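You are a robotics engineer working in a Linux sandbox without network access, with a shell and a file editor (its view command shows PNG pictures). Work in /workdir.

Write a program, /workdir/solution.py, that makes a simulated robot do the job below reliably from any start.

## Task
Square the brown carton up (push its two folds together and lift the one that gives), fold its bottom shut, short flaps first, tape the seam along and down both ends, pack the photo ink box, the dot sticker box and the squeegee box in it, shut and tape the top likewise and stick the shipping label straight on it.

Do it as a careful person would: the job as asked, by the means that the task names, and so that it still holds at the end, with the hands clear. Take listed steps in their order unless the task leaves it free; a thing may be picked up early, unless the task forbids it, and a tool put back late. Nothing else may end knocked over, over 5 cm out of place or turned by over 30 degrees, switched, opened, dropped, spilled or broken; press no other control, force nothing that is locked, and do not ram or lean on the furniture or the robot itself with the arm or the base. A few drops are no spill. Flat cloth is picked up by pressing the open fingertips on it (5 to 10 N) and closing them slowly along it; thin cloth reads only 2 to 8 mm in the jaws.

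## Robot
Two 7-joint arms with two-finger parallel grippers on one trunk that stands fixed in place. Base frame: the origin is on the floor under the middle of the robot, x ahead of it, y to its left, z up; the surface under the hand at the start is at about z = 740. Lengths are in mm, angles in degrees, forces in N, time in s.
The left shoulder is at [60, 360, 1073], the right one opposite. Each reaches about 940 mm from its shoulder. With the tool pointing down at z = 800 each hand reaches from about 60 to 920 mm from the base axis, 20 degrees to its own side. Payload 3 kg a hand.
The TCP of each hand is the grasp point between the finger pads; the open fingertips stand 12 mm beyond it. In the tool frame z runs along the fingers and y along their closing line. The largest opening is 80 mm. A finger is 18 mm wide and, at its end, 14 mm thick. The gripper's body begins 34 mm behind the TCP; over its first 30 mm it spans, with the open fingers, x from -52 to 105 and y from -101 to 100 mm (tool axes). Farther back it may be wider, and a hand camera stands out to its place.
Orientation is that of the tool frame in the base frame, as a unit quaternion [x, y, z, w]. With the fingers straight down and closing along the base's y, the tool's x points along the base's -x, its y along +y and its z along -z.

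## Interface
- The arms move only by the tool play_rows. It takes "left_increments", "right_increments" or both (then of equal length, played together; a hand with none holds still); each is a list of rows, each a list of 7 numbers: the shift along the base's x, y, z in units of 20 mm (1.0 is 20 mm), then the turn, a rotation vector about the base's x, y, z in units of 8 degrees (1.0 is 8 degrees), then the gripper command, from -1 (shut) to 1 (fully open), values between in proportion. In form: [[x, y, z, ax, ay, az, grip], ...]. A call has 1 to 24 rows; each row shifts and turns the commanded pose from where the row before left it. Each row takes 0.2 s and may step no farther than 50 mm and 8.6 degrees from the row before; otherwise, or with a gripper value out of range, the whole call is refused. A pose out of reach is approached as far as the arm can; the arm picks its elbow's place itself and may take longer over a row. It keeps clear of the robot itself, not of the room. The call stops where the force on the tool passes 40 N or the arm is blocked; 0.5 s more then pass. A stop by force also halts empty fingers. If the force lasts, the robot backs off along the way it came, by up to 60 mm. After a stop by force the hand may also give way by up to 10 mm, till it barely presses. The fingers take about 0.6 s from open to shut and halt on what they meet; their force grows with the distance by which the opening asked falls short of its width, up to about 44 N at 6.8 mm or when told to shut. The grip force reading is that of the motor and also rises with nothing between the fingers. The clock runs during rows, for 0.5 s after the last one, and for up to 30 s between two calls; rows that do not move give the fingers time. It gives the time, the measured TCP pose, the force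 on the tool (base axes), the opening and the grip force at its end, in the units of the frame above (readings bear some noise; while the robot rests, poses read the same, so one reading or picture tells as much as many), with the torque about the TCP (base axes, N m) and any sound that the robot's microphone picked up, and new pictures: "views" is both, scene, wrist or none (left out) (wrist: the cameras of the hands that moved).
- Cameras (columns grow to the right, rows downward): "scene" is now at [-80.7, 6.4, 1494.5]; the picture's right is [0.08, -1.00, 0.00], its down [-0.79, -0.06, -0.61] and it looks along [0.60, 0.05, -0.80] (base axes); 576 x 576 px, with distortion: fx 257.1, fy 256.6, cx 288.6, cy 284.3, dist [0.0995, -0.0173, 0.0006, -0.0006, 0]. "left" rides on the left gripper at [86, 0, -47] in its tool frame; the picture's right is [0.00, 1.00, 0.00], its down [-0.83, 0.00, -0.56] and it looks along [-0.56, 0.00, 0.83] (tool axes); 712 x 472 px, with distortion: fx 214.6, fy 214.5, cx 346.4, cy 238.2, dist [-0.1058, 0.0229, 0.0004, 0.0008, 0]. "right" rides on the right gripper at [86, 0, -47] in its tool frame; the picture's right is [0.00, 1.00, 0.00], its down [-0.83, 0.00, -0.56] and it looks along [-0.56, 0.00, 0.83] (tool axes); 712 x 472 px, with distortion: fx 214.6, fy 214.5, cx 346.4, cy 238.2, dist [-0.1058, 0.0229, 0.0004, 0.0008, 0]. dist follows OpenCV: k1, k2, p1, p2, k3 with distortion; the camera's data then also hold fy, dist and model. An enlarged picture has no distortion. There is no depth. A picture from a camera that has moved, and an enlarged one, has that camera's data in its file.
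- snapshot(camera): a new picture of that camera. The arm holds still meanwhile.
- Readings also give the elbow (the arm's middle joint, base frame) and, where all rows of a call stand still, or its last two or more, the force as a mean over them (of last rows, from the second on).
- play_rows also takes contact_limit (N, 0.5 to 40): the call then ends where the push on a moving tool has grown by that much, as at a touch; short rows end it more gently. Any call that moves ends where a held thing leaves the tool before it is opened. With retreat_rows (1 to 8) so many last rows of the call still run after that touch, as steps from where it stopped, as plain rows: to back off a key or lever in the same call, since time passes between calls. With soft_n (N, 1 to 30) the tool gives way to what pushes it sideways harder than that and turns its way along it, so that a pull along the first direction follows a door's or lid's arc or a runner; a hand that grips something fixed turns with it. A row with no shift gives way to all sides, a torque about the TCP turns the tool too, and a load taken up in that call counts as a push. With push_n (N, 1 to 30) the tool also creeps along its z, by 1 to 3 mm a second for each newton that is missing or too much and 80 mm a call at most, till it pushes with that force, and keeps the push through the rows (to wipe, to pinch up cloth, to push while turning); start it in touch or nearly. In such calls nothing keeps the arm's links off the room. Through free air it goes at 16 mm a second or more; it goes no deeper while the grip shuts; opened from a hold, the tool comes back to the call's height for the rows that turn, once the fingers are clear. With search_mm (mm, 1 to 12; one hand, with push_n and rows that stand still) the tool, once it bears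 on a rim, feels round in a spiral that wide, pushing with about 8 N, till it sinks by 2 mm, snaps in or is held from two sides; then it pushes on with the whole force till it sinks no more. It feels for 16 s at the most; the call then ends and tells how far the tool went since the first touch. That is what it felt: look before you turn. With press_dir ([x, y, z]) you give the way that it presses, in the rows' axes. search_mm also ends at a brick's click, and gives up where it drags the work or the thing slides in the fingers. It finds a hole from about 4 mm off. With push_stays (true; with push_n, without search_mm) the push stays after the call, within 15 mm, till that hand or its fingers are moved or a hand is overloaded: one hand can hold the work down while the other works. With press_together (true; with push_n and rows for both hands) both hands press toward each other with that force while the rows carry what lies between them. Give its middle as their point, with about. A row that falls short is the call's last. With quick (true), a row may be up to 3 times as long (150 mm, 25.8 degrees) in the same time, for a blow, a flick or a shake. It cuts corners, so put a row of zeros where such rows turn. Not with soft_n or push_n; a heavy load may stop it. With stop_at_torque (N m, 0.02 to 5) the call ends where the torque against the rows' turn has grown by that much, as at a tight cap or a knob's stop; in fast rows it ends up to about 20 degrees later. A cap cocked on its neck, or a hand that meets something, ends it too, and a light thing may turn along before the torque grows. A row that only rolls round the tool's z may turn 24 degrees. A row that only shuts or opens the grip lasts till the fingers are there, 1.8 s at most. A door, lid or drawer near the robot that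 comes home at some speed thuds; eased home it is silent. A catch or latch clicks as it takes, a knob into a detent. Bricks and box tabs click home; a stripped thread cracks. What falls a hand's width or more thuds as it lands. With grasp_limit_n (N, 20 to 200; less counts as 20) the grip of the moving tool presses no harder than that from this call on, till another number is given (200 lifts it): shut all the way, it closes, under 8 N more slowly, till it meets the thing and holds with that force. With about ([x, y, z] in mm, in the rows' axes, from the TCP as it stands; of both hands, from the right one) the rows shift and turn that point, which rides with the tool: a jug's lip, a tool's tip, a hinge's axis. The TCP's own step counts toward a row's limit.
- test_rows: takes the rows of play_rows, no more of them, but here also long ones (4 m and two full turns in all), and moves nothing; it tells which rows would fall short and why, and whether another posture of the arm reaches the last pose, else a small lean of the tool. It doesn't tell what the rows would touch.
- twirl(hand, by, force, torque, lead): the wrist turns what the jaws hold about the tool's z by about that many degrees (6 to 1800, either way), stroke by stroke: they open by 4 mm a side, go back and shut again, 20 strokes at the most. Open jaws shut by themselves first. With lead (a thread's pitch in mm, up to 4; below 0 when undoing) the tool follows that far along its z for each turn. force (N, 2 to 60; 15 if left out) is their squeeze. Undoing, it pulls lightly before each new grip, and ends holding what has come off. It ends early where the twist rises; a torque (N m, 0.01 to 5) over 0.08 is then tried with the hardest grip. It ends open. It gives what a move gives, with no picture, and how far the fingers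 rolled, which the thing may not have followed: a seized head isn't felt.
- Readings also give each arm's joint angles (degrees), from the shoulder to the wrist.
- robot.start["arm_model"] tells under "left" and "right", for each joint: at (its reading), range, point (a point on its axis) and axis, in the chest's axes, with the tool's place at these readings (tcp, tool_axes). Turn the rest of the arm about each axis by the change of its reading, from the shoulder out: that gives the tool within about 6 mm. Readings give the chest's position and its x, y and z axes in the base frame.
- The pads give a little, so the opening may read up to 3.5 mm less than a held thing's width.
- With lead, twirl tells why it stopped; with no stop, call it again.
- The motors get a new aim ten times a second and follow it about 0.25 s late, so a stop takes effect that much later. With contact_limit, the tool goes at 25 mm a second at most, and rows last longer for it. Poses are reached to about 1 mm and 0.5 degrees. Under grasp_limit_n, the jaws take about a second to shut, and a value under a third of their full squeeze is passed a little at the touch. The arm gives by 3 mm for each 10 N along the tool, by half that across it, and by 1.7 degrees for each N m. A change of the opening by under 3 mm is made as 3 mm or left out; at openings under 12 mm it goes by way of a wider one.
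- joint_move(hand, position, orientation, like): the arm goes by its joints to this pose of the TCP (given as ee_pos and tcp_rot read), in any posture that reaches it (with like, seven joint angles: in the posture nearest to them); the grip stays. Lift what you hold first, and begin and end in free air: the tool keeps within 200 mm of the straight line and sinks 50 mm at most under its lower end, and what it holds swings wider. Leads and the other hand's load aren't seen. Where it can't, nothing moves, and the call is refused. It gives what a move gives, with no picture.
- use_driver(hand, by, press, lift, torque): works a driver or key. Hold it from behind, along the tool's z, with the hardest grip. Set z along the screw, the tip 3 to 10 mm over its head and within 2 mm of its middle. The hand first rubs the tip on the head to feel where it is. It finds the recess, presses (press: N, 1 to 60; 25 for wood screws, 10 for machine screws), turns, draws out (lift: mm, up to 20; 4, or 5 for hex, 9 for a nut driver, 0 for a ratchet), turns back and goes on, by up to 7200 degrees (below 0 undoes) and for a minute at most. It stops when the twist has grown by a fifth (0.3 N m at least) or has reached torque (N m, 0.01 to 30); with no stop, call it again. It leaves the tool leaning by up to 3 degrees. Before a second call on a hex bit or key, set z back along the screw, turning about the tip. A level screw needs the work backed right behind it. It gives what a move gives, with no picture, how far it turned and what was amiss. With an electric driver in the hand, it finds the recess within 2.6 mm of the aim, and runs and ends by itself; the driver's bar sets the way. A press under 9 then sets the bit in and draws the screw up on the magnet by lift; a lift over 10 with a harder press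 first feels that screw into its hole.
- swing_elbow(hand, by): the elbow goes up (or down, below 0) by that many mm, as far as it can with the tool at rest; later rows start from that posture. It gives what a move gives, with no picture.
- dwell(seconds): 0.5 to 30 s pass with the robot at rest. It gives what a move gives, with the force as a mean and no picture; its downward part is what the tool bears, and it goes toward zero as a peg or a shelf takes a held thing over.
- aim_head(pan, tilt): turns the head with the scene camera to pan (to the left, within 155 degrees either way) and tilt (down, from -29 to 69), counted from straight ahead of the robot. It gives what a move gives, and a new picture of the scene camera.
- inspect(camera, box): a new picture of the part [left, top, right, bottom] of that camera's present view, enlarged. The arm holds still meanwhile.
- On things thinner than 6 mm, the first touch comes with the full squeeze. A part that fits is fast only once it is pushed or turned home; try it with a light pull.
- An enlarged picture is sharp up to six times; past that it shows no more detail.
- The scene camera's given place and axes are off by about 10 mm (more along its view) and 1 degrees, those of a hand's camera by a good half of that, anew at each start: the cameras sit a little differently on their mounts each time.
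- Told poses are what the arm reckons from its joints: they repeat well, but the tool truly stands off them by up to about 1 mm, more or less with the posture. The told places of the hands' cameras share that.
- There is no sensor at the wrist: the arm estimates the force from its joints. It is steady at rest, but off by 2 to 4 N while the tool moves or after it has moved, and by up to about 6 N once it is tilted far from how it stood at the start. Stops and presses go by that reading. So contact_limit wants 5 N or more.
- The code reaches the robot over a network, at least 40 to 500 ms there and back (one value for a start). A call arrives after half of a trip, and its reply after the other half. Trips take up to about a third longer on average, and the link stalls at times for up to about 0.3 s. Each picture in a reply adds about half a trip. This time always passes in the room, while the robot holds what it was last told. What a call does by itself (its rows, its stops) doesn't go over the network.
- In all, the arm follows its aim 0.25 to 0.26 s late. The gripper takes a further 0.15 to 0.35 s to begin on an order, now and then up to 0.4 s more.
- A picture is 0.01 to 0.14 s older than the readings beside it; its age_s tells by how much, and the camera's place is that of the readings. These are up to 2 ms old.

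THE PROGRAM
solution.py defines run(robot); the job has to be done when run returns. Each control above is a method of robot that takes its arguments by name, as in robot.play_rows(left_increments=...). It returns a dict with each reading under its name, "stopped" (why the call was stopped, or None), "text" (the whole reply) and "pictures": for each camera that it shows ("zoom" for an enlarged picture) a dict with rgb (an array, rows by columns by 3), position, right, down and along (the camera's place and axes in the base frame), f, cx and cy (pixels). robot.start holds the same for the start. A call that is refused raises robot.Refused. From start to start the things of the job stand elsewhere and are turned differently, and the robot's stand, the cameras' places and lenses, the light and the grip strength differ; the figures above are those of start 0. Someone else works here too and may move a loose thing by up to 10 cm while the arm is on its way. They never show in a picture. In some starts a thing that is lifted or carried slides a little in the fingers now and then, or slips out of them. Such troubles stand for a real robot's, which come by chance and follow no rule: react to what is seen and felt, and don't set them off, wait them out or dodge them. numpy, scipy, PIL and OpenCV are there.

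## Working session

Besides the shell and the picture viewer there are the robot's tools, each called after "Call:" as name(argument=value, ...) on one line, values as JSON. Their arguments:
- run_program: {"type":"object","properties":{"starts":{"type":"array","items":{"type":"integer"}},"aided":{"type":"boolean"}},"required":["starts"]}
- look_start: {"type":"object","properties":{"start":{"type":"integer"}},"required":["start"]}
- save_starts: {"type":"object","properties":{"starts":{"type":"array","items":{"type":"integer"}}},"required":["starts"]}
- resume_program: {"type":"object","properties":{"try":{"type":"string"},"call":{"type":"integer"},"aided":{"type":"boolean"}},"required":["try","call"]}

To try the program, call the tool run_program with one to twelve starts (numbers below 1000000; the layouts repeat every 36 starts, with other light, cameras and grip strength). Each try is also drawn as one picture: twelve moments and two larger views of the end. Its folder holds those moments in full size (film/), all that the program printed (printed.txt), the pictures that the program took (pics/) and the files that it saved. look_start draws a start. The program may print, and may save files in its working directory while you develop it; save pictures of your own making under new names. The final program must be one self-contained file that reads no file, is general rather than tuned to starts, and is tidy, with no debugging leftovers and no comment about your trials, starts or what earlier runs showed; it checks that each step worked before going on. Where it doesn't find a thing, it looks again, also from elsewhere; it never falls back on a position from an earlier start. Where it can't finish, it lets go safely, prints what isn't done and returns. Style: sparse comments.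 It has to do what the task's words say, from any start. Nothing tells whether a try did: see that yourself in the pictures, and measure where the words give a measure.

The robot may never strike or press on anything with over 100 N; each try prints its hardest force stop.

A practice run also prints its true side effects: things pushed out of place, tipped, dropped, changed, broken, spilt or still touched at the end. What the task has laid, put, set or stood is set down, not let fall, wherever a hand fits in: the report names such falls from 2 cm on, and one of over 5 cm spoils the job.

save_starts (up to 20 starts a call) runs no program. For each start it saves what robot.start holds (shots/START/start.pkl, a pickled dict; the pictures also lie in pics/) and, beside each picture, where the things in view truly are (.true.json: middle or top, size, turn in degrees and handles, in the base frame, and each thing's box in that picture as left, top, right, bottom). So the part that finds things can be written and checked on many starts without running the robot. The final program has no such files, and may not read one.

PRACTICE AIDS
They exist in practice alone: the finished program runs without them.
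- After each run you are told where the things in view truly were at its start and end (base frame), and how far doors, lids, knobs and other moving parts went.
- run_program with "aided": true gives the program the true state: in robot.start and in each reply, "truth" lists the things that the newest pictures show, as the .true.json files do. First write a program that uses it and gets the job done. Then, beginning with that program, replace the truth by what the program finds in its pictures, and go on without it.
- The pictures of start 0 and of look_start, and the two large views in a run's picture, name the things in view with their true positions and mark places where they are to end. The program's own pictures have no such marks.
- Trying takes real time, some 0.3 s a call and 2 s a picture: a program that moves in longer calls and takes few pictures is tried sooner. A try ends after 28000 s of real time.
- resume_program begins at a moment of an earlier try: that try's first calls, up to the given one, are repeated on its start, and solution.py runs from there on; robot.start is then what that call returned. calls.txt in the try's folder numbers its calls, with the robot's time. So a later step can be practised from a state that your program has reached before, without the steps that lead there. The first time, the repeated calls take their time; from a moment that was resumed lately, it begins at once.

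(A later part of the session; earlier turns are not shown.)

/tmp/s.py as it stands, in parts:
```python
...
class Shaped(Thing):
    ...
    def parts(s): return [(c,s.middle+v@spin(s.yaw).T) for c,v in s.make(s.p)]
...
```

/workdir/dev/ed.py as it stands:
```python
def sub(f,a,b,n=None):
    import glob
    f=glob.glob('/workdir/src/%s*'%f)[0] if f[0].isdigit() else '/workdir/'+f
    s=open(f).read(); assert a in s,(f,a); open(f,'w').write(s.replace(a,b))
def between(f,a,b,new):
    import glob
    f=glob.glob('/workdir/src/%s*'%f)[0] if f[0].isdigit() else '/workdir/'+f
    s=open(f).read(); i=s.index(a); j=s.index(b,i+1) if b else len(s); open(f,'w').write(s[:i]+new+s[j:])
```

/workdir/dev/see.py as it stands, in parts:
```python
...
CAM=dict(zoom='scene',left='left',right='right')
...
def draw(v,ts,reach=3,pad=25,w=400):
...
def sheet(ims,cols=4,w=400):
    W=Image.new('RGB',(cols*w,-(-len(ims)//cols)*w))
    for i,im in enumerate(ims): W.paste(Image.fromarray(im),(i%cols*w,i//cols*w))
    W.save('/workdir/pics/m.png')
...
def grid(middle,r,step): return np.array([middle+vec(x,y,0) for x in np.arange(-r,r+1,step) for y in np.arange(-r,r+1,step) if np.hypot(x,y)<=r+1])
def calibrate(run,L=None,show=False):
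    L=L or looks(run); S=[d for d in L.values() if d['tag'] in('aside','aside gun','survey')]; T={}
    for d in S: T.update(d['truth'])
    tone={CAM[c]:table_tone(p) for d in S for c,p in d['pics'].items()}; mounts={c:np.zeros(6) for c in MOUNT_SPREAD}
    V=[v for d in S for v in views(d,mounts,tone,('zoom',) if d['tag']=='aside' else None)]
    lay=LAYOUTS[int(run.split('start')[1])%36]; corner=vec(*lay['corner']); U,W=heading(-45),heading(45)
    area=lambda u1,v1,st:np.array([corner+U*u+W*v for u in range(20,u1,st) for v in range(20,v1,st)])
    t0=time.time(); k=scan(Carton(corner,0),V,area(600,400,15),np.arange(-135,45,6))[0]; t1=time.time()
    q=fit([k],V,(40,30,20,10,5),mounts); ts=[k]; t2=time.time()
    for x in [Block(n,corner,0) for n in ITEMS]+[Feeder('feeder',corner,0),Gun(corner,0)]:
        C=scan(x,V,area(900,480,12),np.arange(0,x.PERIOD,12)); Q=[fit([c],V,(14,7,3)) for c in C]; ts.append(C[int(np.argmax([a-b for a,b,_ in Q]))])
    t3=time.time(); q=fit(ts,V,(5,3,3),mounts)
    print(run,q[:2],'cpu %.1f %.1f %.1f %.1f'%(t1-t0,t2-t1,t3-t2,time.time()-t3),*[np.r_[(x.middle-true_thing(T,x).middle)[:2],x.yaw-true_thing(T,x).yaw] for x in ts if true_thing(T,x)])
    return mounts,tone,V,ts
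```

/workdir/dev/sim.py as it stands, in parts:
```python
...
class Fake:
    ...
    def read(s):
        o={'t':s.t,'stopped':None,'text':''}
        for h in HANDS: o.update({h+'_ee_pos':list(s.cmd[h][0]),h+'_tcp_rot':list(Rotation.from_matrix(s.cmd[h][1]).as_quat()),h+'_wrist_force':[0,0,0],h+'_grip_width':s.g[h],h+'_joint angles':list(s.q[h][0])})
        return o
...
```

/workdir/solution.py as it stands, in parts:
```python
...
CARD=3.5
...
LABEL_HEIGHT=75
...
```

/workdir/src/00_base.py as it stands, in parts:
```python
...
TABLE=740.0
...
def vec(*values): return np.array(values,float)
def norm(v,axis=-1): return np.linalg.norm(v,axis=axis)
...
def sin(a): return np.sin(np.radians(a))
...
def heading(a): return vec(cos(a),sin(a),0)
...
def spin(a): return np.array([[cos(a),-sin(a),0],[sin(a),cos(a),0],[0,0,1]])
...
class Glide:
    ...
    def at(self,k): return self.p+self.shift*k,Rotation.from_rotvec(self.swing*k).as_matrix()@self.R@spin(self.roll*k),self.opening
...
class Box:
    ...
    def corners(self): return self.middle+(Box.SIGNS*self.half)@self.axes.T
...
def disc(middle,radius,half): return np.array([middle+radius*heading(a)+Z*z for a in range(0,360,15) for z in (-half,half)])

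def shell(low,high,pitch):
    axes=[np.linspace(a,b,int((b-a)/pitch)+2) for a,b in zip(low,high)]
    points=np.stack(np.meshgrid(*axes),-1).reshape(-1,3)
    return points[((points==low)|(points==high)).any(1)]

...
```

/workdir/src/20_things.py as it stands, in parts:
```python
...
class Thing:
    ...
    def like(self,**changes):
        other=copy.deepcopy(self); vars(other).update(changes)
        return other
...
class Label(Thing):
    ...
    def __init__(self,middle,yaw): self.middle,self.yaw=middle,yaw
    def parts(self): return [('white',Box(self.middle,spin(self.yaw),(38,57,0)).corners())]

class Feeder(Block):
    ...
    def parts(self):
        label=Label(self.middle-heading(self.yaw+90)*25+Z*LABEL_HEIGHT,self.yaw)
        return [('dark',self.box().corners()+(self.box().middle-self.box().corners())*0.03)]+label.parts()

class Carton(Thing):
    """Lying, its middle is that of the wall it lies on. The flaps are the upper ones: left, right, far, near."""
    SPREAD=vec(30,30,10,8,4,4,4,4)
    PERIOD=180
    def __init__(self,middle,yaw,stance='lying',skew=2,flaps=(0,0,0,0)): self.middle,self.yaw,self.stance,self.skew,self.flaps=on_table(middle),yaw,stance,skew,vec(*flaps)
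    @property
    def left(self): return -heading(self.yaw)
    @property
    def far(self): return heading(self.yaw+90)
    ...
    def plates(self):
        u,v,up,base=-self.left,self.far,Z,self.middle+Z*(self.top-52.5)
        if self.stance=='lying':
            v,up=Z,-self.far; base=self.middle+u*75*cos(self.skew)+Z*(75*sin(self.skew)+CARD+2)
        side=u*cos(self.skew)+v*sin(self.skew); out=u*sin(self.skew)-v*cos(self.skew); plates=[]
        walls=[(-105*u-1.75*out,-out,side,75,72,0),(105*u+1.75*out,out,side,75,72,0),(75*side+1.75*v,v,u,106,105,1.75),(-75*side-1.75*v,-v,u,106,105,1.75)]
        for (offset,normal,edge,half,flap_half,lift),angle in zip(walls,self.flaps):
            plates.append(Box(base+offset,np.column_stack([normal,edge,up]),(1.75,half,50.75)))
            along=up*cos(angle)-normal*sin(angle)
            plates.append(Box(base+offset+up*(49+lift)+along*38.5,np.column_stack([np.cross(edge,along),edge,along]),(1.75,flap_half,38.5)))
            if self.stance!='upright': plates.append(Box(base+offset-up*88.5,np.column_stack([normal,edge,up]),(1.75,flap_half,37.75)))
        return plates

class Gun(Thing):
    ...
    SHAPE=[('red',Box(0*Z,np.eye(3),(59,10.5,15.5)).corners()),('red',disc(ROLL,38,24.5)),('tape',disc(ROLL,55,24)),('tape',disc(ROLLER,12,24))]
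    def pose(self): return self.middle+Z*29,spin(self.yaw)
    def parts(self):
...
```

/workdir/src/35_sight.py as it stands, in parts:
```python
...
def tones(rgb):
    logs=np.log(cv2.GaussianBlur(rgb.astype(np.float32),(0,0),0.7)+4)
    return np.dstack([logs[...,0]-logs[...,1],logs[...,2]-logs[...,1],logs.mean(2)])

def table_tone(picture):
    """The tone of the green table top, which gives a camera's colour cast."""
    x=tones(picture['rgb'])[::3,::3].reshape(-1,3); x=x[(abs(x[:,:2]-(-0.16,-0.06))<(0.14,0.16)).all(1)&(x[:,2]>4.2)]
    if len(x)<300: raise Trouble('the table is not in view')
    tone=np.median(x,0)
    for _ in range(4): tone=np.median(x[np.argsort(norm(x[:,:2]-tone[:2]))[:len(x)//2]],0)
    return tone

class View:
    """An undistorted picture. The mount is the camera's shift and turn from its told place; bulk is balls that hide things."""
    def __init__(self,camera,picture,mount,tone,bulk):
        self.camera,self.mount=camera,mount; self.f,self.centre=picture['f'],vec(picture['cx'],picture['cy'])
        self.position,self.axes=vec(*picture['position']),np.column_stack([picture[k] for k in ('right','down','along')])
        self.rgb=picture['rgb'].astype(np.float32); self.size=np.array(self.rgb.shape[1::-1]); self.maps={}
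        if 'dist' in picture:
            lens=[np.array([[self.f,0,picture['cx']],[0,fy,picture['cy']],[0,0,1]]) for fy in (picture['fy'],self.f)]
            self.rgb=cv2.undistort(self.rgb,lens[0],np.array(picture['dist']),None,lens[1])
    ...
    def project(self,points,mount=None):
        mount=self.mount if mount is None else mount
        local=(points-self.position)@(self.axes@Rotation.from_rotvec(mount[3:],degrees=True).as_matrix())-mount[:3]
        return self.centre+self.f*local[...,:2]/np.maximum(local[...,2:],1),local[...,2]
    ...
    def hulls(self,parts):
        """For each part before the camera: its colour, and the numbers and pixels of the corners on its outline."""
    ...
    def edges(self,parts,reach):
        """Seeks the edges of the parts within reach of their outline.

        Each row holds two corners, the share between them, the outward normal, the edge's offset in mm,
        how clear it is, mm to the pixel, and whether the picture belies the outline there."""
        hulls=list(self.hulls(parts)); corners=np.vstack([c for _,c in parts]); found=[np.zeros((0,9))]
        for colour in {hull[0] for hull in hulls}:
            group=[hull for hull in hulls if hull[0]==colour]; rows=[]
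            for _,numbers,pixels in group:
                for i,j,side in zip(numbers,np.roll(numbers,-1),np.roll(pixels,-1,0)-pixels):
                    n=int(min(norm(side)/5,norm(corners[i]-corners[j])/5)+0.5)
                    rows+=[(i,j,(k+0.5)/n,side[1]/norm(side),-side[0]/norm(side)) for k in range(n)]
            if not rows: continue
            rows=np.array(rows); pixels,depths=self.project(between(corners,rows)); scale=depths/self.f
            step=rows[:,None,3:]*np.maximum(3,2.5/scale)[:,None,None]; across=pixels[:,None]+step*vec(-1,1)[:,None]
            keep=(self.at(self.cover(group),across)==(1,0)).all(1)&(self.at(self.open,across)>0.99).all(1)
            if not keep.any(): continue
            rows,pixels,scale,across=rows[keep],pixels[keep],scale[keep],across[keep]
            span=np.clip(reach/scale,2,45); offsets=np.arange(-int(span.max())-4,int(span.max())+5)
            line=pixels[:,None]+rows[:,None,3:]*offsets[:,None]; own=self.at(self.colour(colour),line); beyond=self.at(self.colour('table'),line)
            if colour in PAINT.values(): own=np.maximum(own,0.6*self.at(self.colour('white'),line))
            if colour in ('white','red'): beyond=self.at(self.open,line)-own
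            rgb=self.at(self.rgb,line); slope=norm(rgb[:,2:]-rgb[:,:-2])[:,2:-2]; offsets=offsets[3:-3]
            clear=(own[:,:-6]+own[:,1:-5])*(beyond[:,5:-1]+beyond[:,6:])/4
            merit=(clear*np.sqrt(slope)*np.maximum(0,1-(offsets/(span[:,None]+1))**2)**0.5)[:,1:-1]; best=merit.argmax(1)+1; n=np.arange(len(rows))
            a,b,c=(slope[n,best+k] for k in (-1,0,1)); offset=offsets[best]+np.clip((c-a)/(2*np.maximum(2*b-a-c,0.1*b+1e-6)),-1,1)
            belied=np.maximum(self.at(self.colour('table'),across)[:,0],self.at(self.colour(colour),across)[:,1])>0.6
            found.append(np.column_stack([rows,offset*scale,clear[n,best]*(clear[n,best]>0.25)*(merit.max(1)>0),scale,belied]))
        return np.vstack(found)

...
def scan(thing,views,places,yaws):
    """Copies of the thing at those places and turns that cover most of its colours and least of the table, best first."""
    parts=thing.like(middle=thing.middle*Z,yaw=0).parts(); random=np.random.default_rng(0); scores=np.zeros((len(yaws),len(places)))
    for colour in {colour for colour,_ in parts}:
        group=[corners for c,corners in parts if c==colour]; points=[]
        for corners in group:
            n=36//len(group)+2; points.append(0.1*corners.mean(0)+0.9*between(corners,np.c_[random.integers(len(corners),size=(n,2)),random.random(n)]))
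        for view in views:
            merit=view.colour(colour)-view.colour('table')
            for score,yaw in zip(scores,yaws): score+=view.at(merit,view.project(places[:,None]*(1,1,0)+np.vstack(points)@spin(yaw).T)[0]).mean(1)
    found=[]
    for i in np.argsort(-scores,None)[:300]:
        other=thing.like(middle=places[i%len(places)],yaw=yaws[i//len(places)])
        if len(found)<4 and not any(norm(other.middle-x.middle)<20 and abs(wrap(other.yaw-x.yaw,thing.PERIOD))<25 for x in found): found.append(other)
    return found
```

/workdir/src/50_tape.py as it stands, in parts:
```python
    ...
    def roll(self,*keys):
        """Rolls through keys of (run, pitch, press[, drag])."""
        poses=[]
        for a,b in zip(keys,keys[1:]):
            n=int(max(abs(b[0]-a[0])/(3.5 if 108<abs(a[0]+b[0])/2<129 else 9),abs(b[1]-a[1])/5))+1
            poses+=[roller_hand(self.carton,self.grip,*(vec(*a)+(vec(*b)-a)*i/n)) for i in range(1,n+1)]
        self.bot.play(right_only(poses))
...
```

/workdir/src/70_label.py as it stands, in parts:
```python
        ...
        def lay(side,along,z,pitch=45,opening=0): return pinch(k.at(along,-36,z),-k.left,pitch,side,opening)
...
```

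```bash
cd /workdir && export OMP_NUM_THREADS=1 OPENBLAS_NUM_THREADS=1 && python3 - <<'E'
exec(open('dev/ed.py').read())
sub('20',"75*sin(self.skew)+CARD+2)","75*sin(self.skew)+CARD-0.5)")
between('20',"        label=Label(","class Carton","""        back=heading(self.yaw+90); body=Box(self.middle+back*4.5+Z*36.7,spin(self.yaw),(59.3,53.5,36.7))
        return [('dark',body.corners())]+Label(self.middle-back*25.8+Z*LABEL_HEIGHT,self.yaw).parts()

""")
between('20',"    SHAPE=","    def pose","""    SHAPE=[('red',Box(vec(5.5,0,-0.5),np.eye(3),(64.5,10.2,14.5)).corners()),('red',disc(vec(130,26.6,23.5),36.8,0)),('tape',disc(vec(130,26.6,-0.5),54.3,24))]
""")
sub('20',"(38,57,0)","(38.3,57.5,0)")
E
python3 - <<'E'
exec(open('/workdir/dev/see.py').read())
ims=[]
for r in ('064_start33','068_start10'):
    m,tone,V,ts=calibrate(r); print(*m.values(),*tone.values())
    ims+=[draw(V[i],ts,w=380) for i in (0,2,3,4,5)]
sheet(ims,5,380)
E
```

```text
064_start33 (np.int64(1532), np.float64(134.0)) cpu 1.7 0.6 13.6 0.7 [-1.2  1.1  0.2] [-2.2  0.   0.5] [-1.5  0.1  0.5] [-0.9  0.3  0.6] [-1.4  1.  -0. ]
[  0.6  -2.6 -18.1   0.2  -0.2   0. ] [-1.1  6.6 -7.2 -0.4 -0.3  0.1] [ 9.   4.  -3.2 -0.2 -0.  -0.3] [-0.1 -0.1  5. ] [-0.1 -0.1  4.9] [-0.1  0.   5.3]
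068_start10 (np.int64(1547), np.float64(70.0)) cpu 1.2 0.4 14.8 0.5 [-0.5 -0.1  0.2] [-0.3  0.5 -0.1] [-0.2  0.7 -0.6] [ 1.1 -1.1 -0.7] [ 1.3 -0.7 -0.8] [ 0.4 -4.2 -0.3]
[ -7.    6.7 -14.3  -1.1  -0.   -0.8] [-0.4  0.2 -4.  -0.   0.2 -0. ] [ 0.4 -0.7  2.4  0.3  0.   0.1] [-0.2 -0.1  5. ] [-0.1 -0.1  5. ] [-0.  -0.1  4.7]
```

View /workdir/pics/m.png

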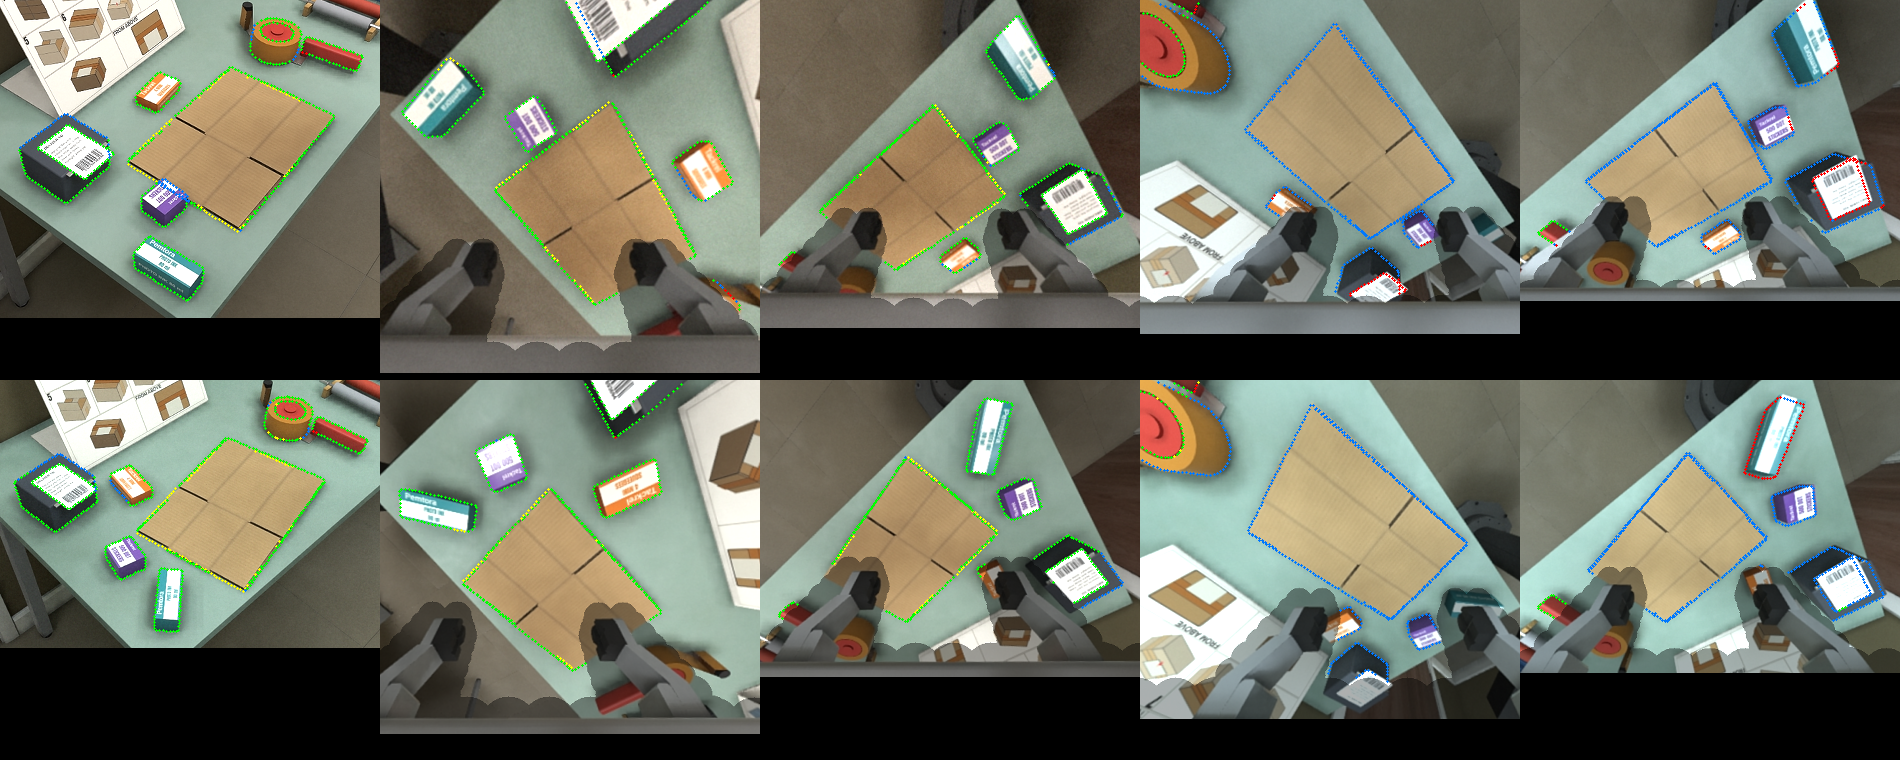

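```bash
cd /workdir && export OMP_NUM_THREADS=1 OPENBLAS_NUM_THREADS=1 && python3 - <<'E'
exec(open('dev/ed.py').read())
between('35',"def table_tone","class View",'''def table_tone(pictures):
    """The tone of the green table top, the least red of the large surfaces, which gives a camera's colour cast."""
    x=np.vstack([tones(picture['rgb'])[::3,::3].reshape(-1,3) for picture in pictures]); x=x[(x[:,0]>-0.36)&(x[:,1]<0.1)&(x[:,2]>4.2)]
    tone=np.median(x[np.argsort(x[:,0])[:len(x)//7]],0)
    for _ in range(5): tone=np.median(x[norm(x[:,:2]-tone[:2])<0.04],0)
    return tone

''')
between('35',"        hulls=list(self.hulls(parts)); corners","            span=np.clip",'''        hulls=list(self.hulls(parts)); corners=np.vstack([c for _,c in parts]); found=[np.zeros((0,9))]
        for colour in sorted({hull[0] for hull in hulls}):
            rows,walls=[],[]
            for _,numbers,pixels in (hull for hull in hulls if hull[0]==colour):
                sides=np.roll(pixels,-1,0)-pixels; normals=sides[:,::-1]*(1,-1)/norm(sides)[:,None]; walls.append((normals,(normals*pixels).sum(1)))
                for i,j,side,normal in zip(numbers,np.roll(numbers,-1),sides,normals):
                    n=int(min(norm(side),norm(corners[i]-corners[j]))/5+0.5); rows+=[(i,j,(k+0.5)/n,*normal) for k in range(n)]
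            if not rows: continue
            rows=np.array(rows); pixels,depths=self.project(between(corners,rows)); scale=depths/self.f
            across=pixels[:,None]+rows[:,None,3:]*(np.maximum(3,2.5/scale)[:,None]*(-1,1,0.07))[...,None]
            covered=np.any([(across@normals.T<levels).all(2) for normals,levels in walls],0)
            keep=(covered==(True,False,False)).all(1)&(self.at(self.open,across)>0.99).all(1)
            if not keep.any(): continue
            rows,pixels,scale,across=rows[keep],pixels[keep],scale[keep],across[keep]
''')
between('35',"    parts=thing.like(middle=thing.middle*Z","    for colour in {colour",'''    parts=thing.like(middle=thing.middle*Z,yaw=0).parts(); random=np.random.default_rng(0)
    core=shell((-15,-15,0),(15,15,1),20)+Z*(parts[0][1][:,2].mean()-TABLE)
    signs=sum(view.at(view.colour(colour),view.project(places[:,None]+core)[0]).sum(1) for view in views for colour in {c for c,_ in parts})
    places=places[np.argsort(-signs)[:min(max((signs>0).sum(),1),700)]]; scores=np.zeros((len(yaws),len(places)))
''')
sub('dev/see.py',"tone={CAM[c]:table_tone(p) for d in S for c,p in d['pics'].items()}","tone={CAM[c]:table_tone([d['pics'][c] for d in S if c in d['pics'] and (c=='zoom' or d['tag']=='survey')] or [S[0]['pics'][c]]) for c in CAM}")
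E
cat > /tmp/s.py <<'E'
exec(open('/workdir/dev/see.py').read())
def one(r):
    m,tone,V,ts=calibrate(r); pickle.dump((m,tone),open('/workdir/runs/%s/cal.pkl'%r,'wb'))
from multiprocessing import Pool
Pool(2).map(one,[r.split('/')[-1] for r in sorted(glob.glob('/workdir/runs/06[478]_start*'))],1)
E
python3 /tmp/s.py | sed 's/np.int64//; s/np.float64//'
```

```text
064_start12 ((1829), (10.0)) cpu 1.2 0.4 3.7 0.6 [1.4 0.1 0.3] [-1.3 -1.5  0.3] [-2.7 -1.4  0.8] [-2.2  2.   0.5] [-3.2  0.5  0.3]
064_start20 ((567), (103.0)) cpu 0.3 0.2 1.8 0.2 [ 62.1 -71.7  89.7] [-46.3   1.3  -1.3] [-46.4   2.   89.3] [-50.1   0.6  -0.5]
064_start27 ((1840), (13.0)) cpu 1.0 0.4 4.7 0.6 [-0.6  0.5  0. ] [ 0.1  1.3 -0.1] [ 1.3  1.2 -0.6] [ 1.6 -0.3 -0.2] [ 2.9  0.6 -0.5] [-1.1 -3.9 -0.4]
064_start33 ((1915), (12.0)) cpu 1.3 0.5 5.0 0.6 [-1.2  0.6 -0.1] [-1.6  1.   0.1] [-1.   0.5  0.1] [-0.7 -1.   0.1] [-0.2  0.9 -0.3]
067_start12 ((1809), (10.0)) cpu 1.2 0.5 3.7 0.4 [ 1.6 -0.1  0.5] [-1.6 -2.   0.4] [-3.3 -1.8  1.1] [-3.   2.4  0.9] [-4.1  0.6  0.5]
067_start20 ((417), (315.0)) cpu 0.7 0.3 2.3 0.3 [34.1  4.4 89.8] [ 646.7 -466.8    0.9] [ 2.8  4.6 -1.3] [ 23.8  78.7 -61.8] [  5.7   1.  -91. ]
067_start3 ((1824), (12.0)) cpu 0.7 0.3 3.1 0.4 [0.4 0.4 0.4] [-0.6  1.3  0.1] [-0.8  1.4 -0.7] [-0.2 -0.4 -0.4] [-0.3  0.4  0.4] [ 0.8 -0.6 -0.1]
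068_start10 ((1858), (9.0)) cpu 0.8 0.3 3.2 0.4 [-0.6  0.2  0.5] [-0.8 -0.3  0.2] [-1.2  0.5 -0.3] [ 0.3 -0.  -0.3] [-0.6  0.3 -0.4] [ 1.9 -2.2  0. ]
068_start48 ((1815), (18.0)) cpu 0.9 0.3 3.9 0.4 [ 1.5  1.3 -0.5] [ 0.8  2.4 -0.8] [1.5 1.6 0. ] [ 3.2  1.  -0.5] [ 2.4  1.6 -0.6]
064_start18 ((1904), (9.0)) cpu 1.2 0.5 5.0 0.6 [0.2 0.9 0.7] [-1.5 -1.9  0.5] [-2.8 -0.4  0.9] [0.  3.7 0.3] [-4.5  1.2  1. ] [6.1 2.3 0.8]
064_start22 ((1950), (8.0)) cpu 1.2 0.5 4.7 0.4 [ 0.6 -0.   0.3] [-1.9 -2.1  0.9] [ -3.4  -2.3 -88.4] [-2.3  1.4  0.9] [-3.8  0.2  1.2]
064_start3 ((1815), (12.0)) cpu 0.9 0.5 4.7 0.4 [0.2 0.6 0.4] [-0.8  1.3  0.1] [-1.1  1.5 -0.4] [-0.5 -0.  -0.3] [-0.6  0.6  0.4] [ 0.5 -0.1 -0.1]
064_start5 ((1867), (12.0)) cpu 0.9 0.4 3.5 0.4 [-0.5  0.9  0.6] [-1.8  0.5  0.4] [-1.8  1.1  0.3] [0.2 2.1 0.5] [-1.7  2.   0. ]
067_start18 ((1899), (10.0)) cpu 0.8 0.3 3.5 0.4 [0.2 0.8 0.8] [-1.7 -2.3  0.5] [-3.2 -0.7  1.1] [-0.3  4.   0.4] [-5.1  1.2  1.1] [6.8 2.8 1. ]
067_start27 ((1860), (14.0)) cpu 0.8 0.3 3.3 0.4 [-0.6  0.6  0.2] [-0.2  0.9  0.1] [ 0.9  1.  -0.3] [ 1.4  0.1 -0.1] [ 2.3  0.7 -0.4] [-0.4 -3.3 -0.3]
067_start31 ((1902), (9.0)) cpu 1.1 0.5 3.8 0.4 [-0.5  0.6 -0.4] [ 0.6  3.4 -1. ] [ 1.8  2.  -1.4] [ 1.1 -3.1 -0.9] [ 3.7  0.9 -0.9] [-2.6 -5.3 -0.8]
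068_start56 ((1291), (8.0)) cpu 0.5 0.3 2.7 0.2 [-1.6  1.2  0.4] [-1.7  0.9 -0.1] [-2.5  1.   0.2] [-2.7  2.5 -0.1] [-3.3  2.2  0.6]
068_start67 ((1907), (13.0)) cpu 0.7 0.3 3.3 0.4 [-0.7  1.   0.5] [-1.   0.1 -0.1] [-1.1  1.  -0.4] [-0.3  0.2 -0.3] [-0.9  0.9 -0.1] [ 1.5 -1.1 -0. ]
```

```bash
cd /workdir && export OMP_NUM_THREADS=1 OPENBLAS_NUM_THREADS=1 && grep -h "moved" runs/0[56][0-9]_start*/dev.txt -H | python3 -c "
import sys,re
for l in sys.stdin:
    m=re.search(r'moved \[(-?\d+), (-?\d+)[^\]]*\] (-?\d+)',l)
    if m and (abs(int(m[1]))+abs(int(m[2]))>22 or abs(int(m[3]))>8): print(l[5:150].strip().replace('/dev.txt:   ',' '))
" | cut -c1-130 | head -40; cat > /tmp/s.py <<'E'
exec(open('/workdir/dev/see.py').read())
s=open('/workdir/dev/see.py').read(); exec(s[s.index('def calibrate'):].replace("('zoom',) if d['tag']=='aside' else None","None").replace("k=scan(Carton(corner,0),V,area(600,400,15),np.arange(-135,45,6))[0]","k=Carton(lay['carton'],lay['carton'][2])"))
def one(r):
    m,tone,V,ts=calibrate(r); pickle.dump((m,tone),open('/workdir/runs/%s/cal.pkl'%r,'wb'))
from multiprocessing import Pool
Pool(2).map(one,[r.split('/')[-1] for r in sorted(glob.glob('/workdir/runs/06[478]_start*'))],1)
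E
python3 /tmp/s.py | sed 's/np.int64//; s/np.float64//' | grep -v "^067_start\(12\|18\|27\|3 \)"
```

```text
059_start0 carton inv [550.0, -124.5] yaw-53.0 sk88 [90, 90, 90, 90] | moved [-13, 23] 1 tilt 90
060_start13 carton upr [534.0, -327.0] yaw-58.0 sk91 [1, 1, 0, 0] | moved [-46, -28] -1 tilt 126
060_start13 carton upr [550.5, -319.5] yaw-74.0 sk93 [1, 1, 44, 0] | moved [16, 8] -16 tilt 114
060_start4 carton inv [621.5, -200.0] yaw-67.0 sk87 [65, 68, -1, -1] | moved [20, -12] -9 tilt 90
060_start7 carton inv [541.5, -110.0] yaw-53.0 sk87 [90, 90, 90, 90] | moved [-22, 33] 1 tilt 90
067_start18 carton inv [617.0, -101.5] yaw-54.0 sk87 [90, 90, 90, 90] | moved [18, 8] 4 tilt 90
067_start3 squeegee box moved [-52, 82, 0] 1 [90.0, 54.0, 24.0] 0 [740.0, 764.0]
068_start10 carton inv [630.0, -93.5] yaw-45.0 sk87 [90, 90, 90, 90] | moved [34, 18] 11 tilt 90
068_start56 dot sticker box moved [-23, 19, 0] -6 [58.0, 56.0, 38.0] 0 [740.0, 778.0]
064_start12 ((2247), (19.0)) cpu 0.0 1.2 5.3 0.5 [ 1.1 -0.1 -0.3] [-0.3  0.  -0.3] [ -1.2  -0.7 -89.9] [-0.6  0.2  0.2] [-0.7  0.1 -0.3]
064_start22 ((2436), (18.0)) cpu 0.0 0.7 5.4 0.8 [-0.  -0.3 -0.5] [-0.6  0.   0.1] [-0.7 -0.5  0.3] [ 0.3 -0.5  0. ] [-0.2  0.3  0.4]
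064_start3 ((2295), (17.0)) cpu 0.0 1.0 7.5 0.9 [0.4 0.8 0.3] [-0.5  0.9  0.1] [-0.8  0.7 -0.5] [-0.6 -0.1 -0.3] [-0.6 -0.2  0.5] [ 0.3  0.2 -0.1]
064_start5 ((2286), (19.0)) cpu 0.0 0.8 7.0 0.8 [0.3 0.7 0.2] [-0.5  1.4 -0. ] [ 0.   1.3 -0.1] [1.1 0.4 0.2] [ 0.4  1.2 -0.4]
068_start10 ((2357), (16.0)) cpu 0.0 1.0 6.1 0.5 [-0.3  0.2  0.4] [-0.4 -0.1  0.2] [-0.9  0.5 -0.4] [ 0.4 -0.2 -0.4] [-0.4 -0.1 -0.5] [ 0.7 -2.  -0.1]
068_start56 ((1655), (15.0)) cpu 0.0 0.5 4.0 0.5 [-1.3  2.1  0.1] [-1.7  1.5 -0.3] [-2.   1.9 90. ] [-2.2  2.5 -0.3] [-2.6  2.8  0.4]
068_start67 ((2372), (18.0)) cpu 0.0 0.6 4.8 0.5 [-0.6  0.8  0.4] [-0.6  0.2 -0.2] [-0.8  1.  -0.4] [-0.3 -0.1 -0.3] [-0.5  0.8 -0.1] [ 0.5 -1.  -0.1]
064_start18 ((2406), (16.0)) cpu 0.0 1.0 5.1 0.5 [ 0.7  0.4 -0.1] [ 0.2  0.1 -0.4] [-0.2  0.3  0.2] [ 0.6  0.4 -0.4] [-0.3 -0.1  0.2] [ 1.4 -0.9 -0. ]
064_start20 ((1101), (11.0)) cpu 0.0 0.3 3.5 0.4 [ 2.4  1.2 -0.2] [ 0.9  1.7 -0.5] [ 1.2  1.5 -0.1] [ 1.8  1.5 -0.6]
064_start27 ((2358), (18.0)) cpu 0.0 1.0 7.3 0.9 [-0.4  0.7  0.4] [-0.4  0.   0.4] [-0.1  0.3 -0.2] [0.2 0.7 0.2] [ 0.4  0.5 -0. ] [ 0.9 -1.1  0. ]
064_start33 ((2343), (18.0)) cpu 0.0 1.1 5.8 0.5 [-1.2  0.8 -0. ] [-1.5  0.5  0.3] [ -1.    0.9 -89.7] [-0.9 -0.7  0.2] [-0.7  0.7 -0.2]
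067_start20 ((1666), (17.0)) cpu 0.0 0.5 3.4 0.4 [0.1 0.5 0. ] [-0.4  0.1 -0.5] [-0.4  0.1 -0. ] [-0.2  0.5 -0.7] [-0.6  1.2  0.4]
067_start31 ((2380), (14.0)) cpu 0.0 1.0 7.2 0.8 [-0.5  0.9  0.4] [-0.4  0.7 -0.2] [-0.5  1.4 -0.6] [-0.2  0.2 -0. ] [-0.4  1.1 -0.1] [ 1.3 -1.5  0.1]
068_start48 ((2266), (18.0)) cpu 0.0 0.7 5.2 0.7 [ 1.5  1.9 -0.4] [ 0.9  1.6 -0.4] [0.9 0.8 0.2] [ 1.8  1.5 -0.1] [ 1.   1.4 -0.3]
```

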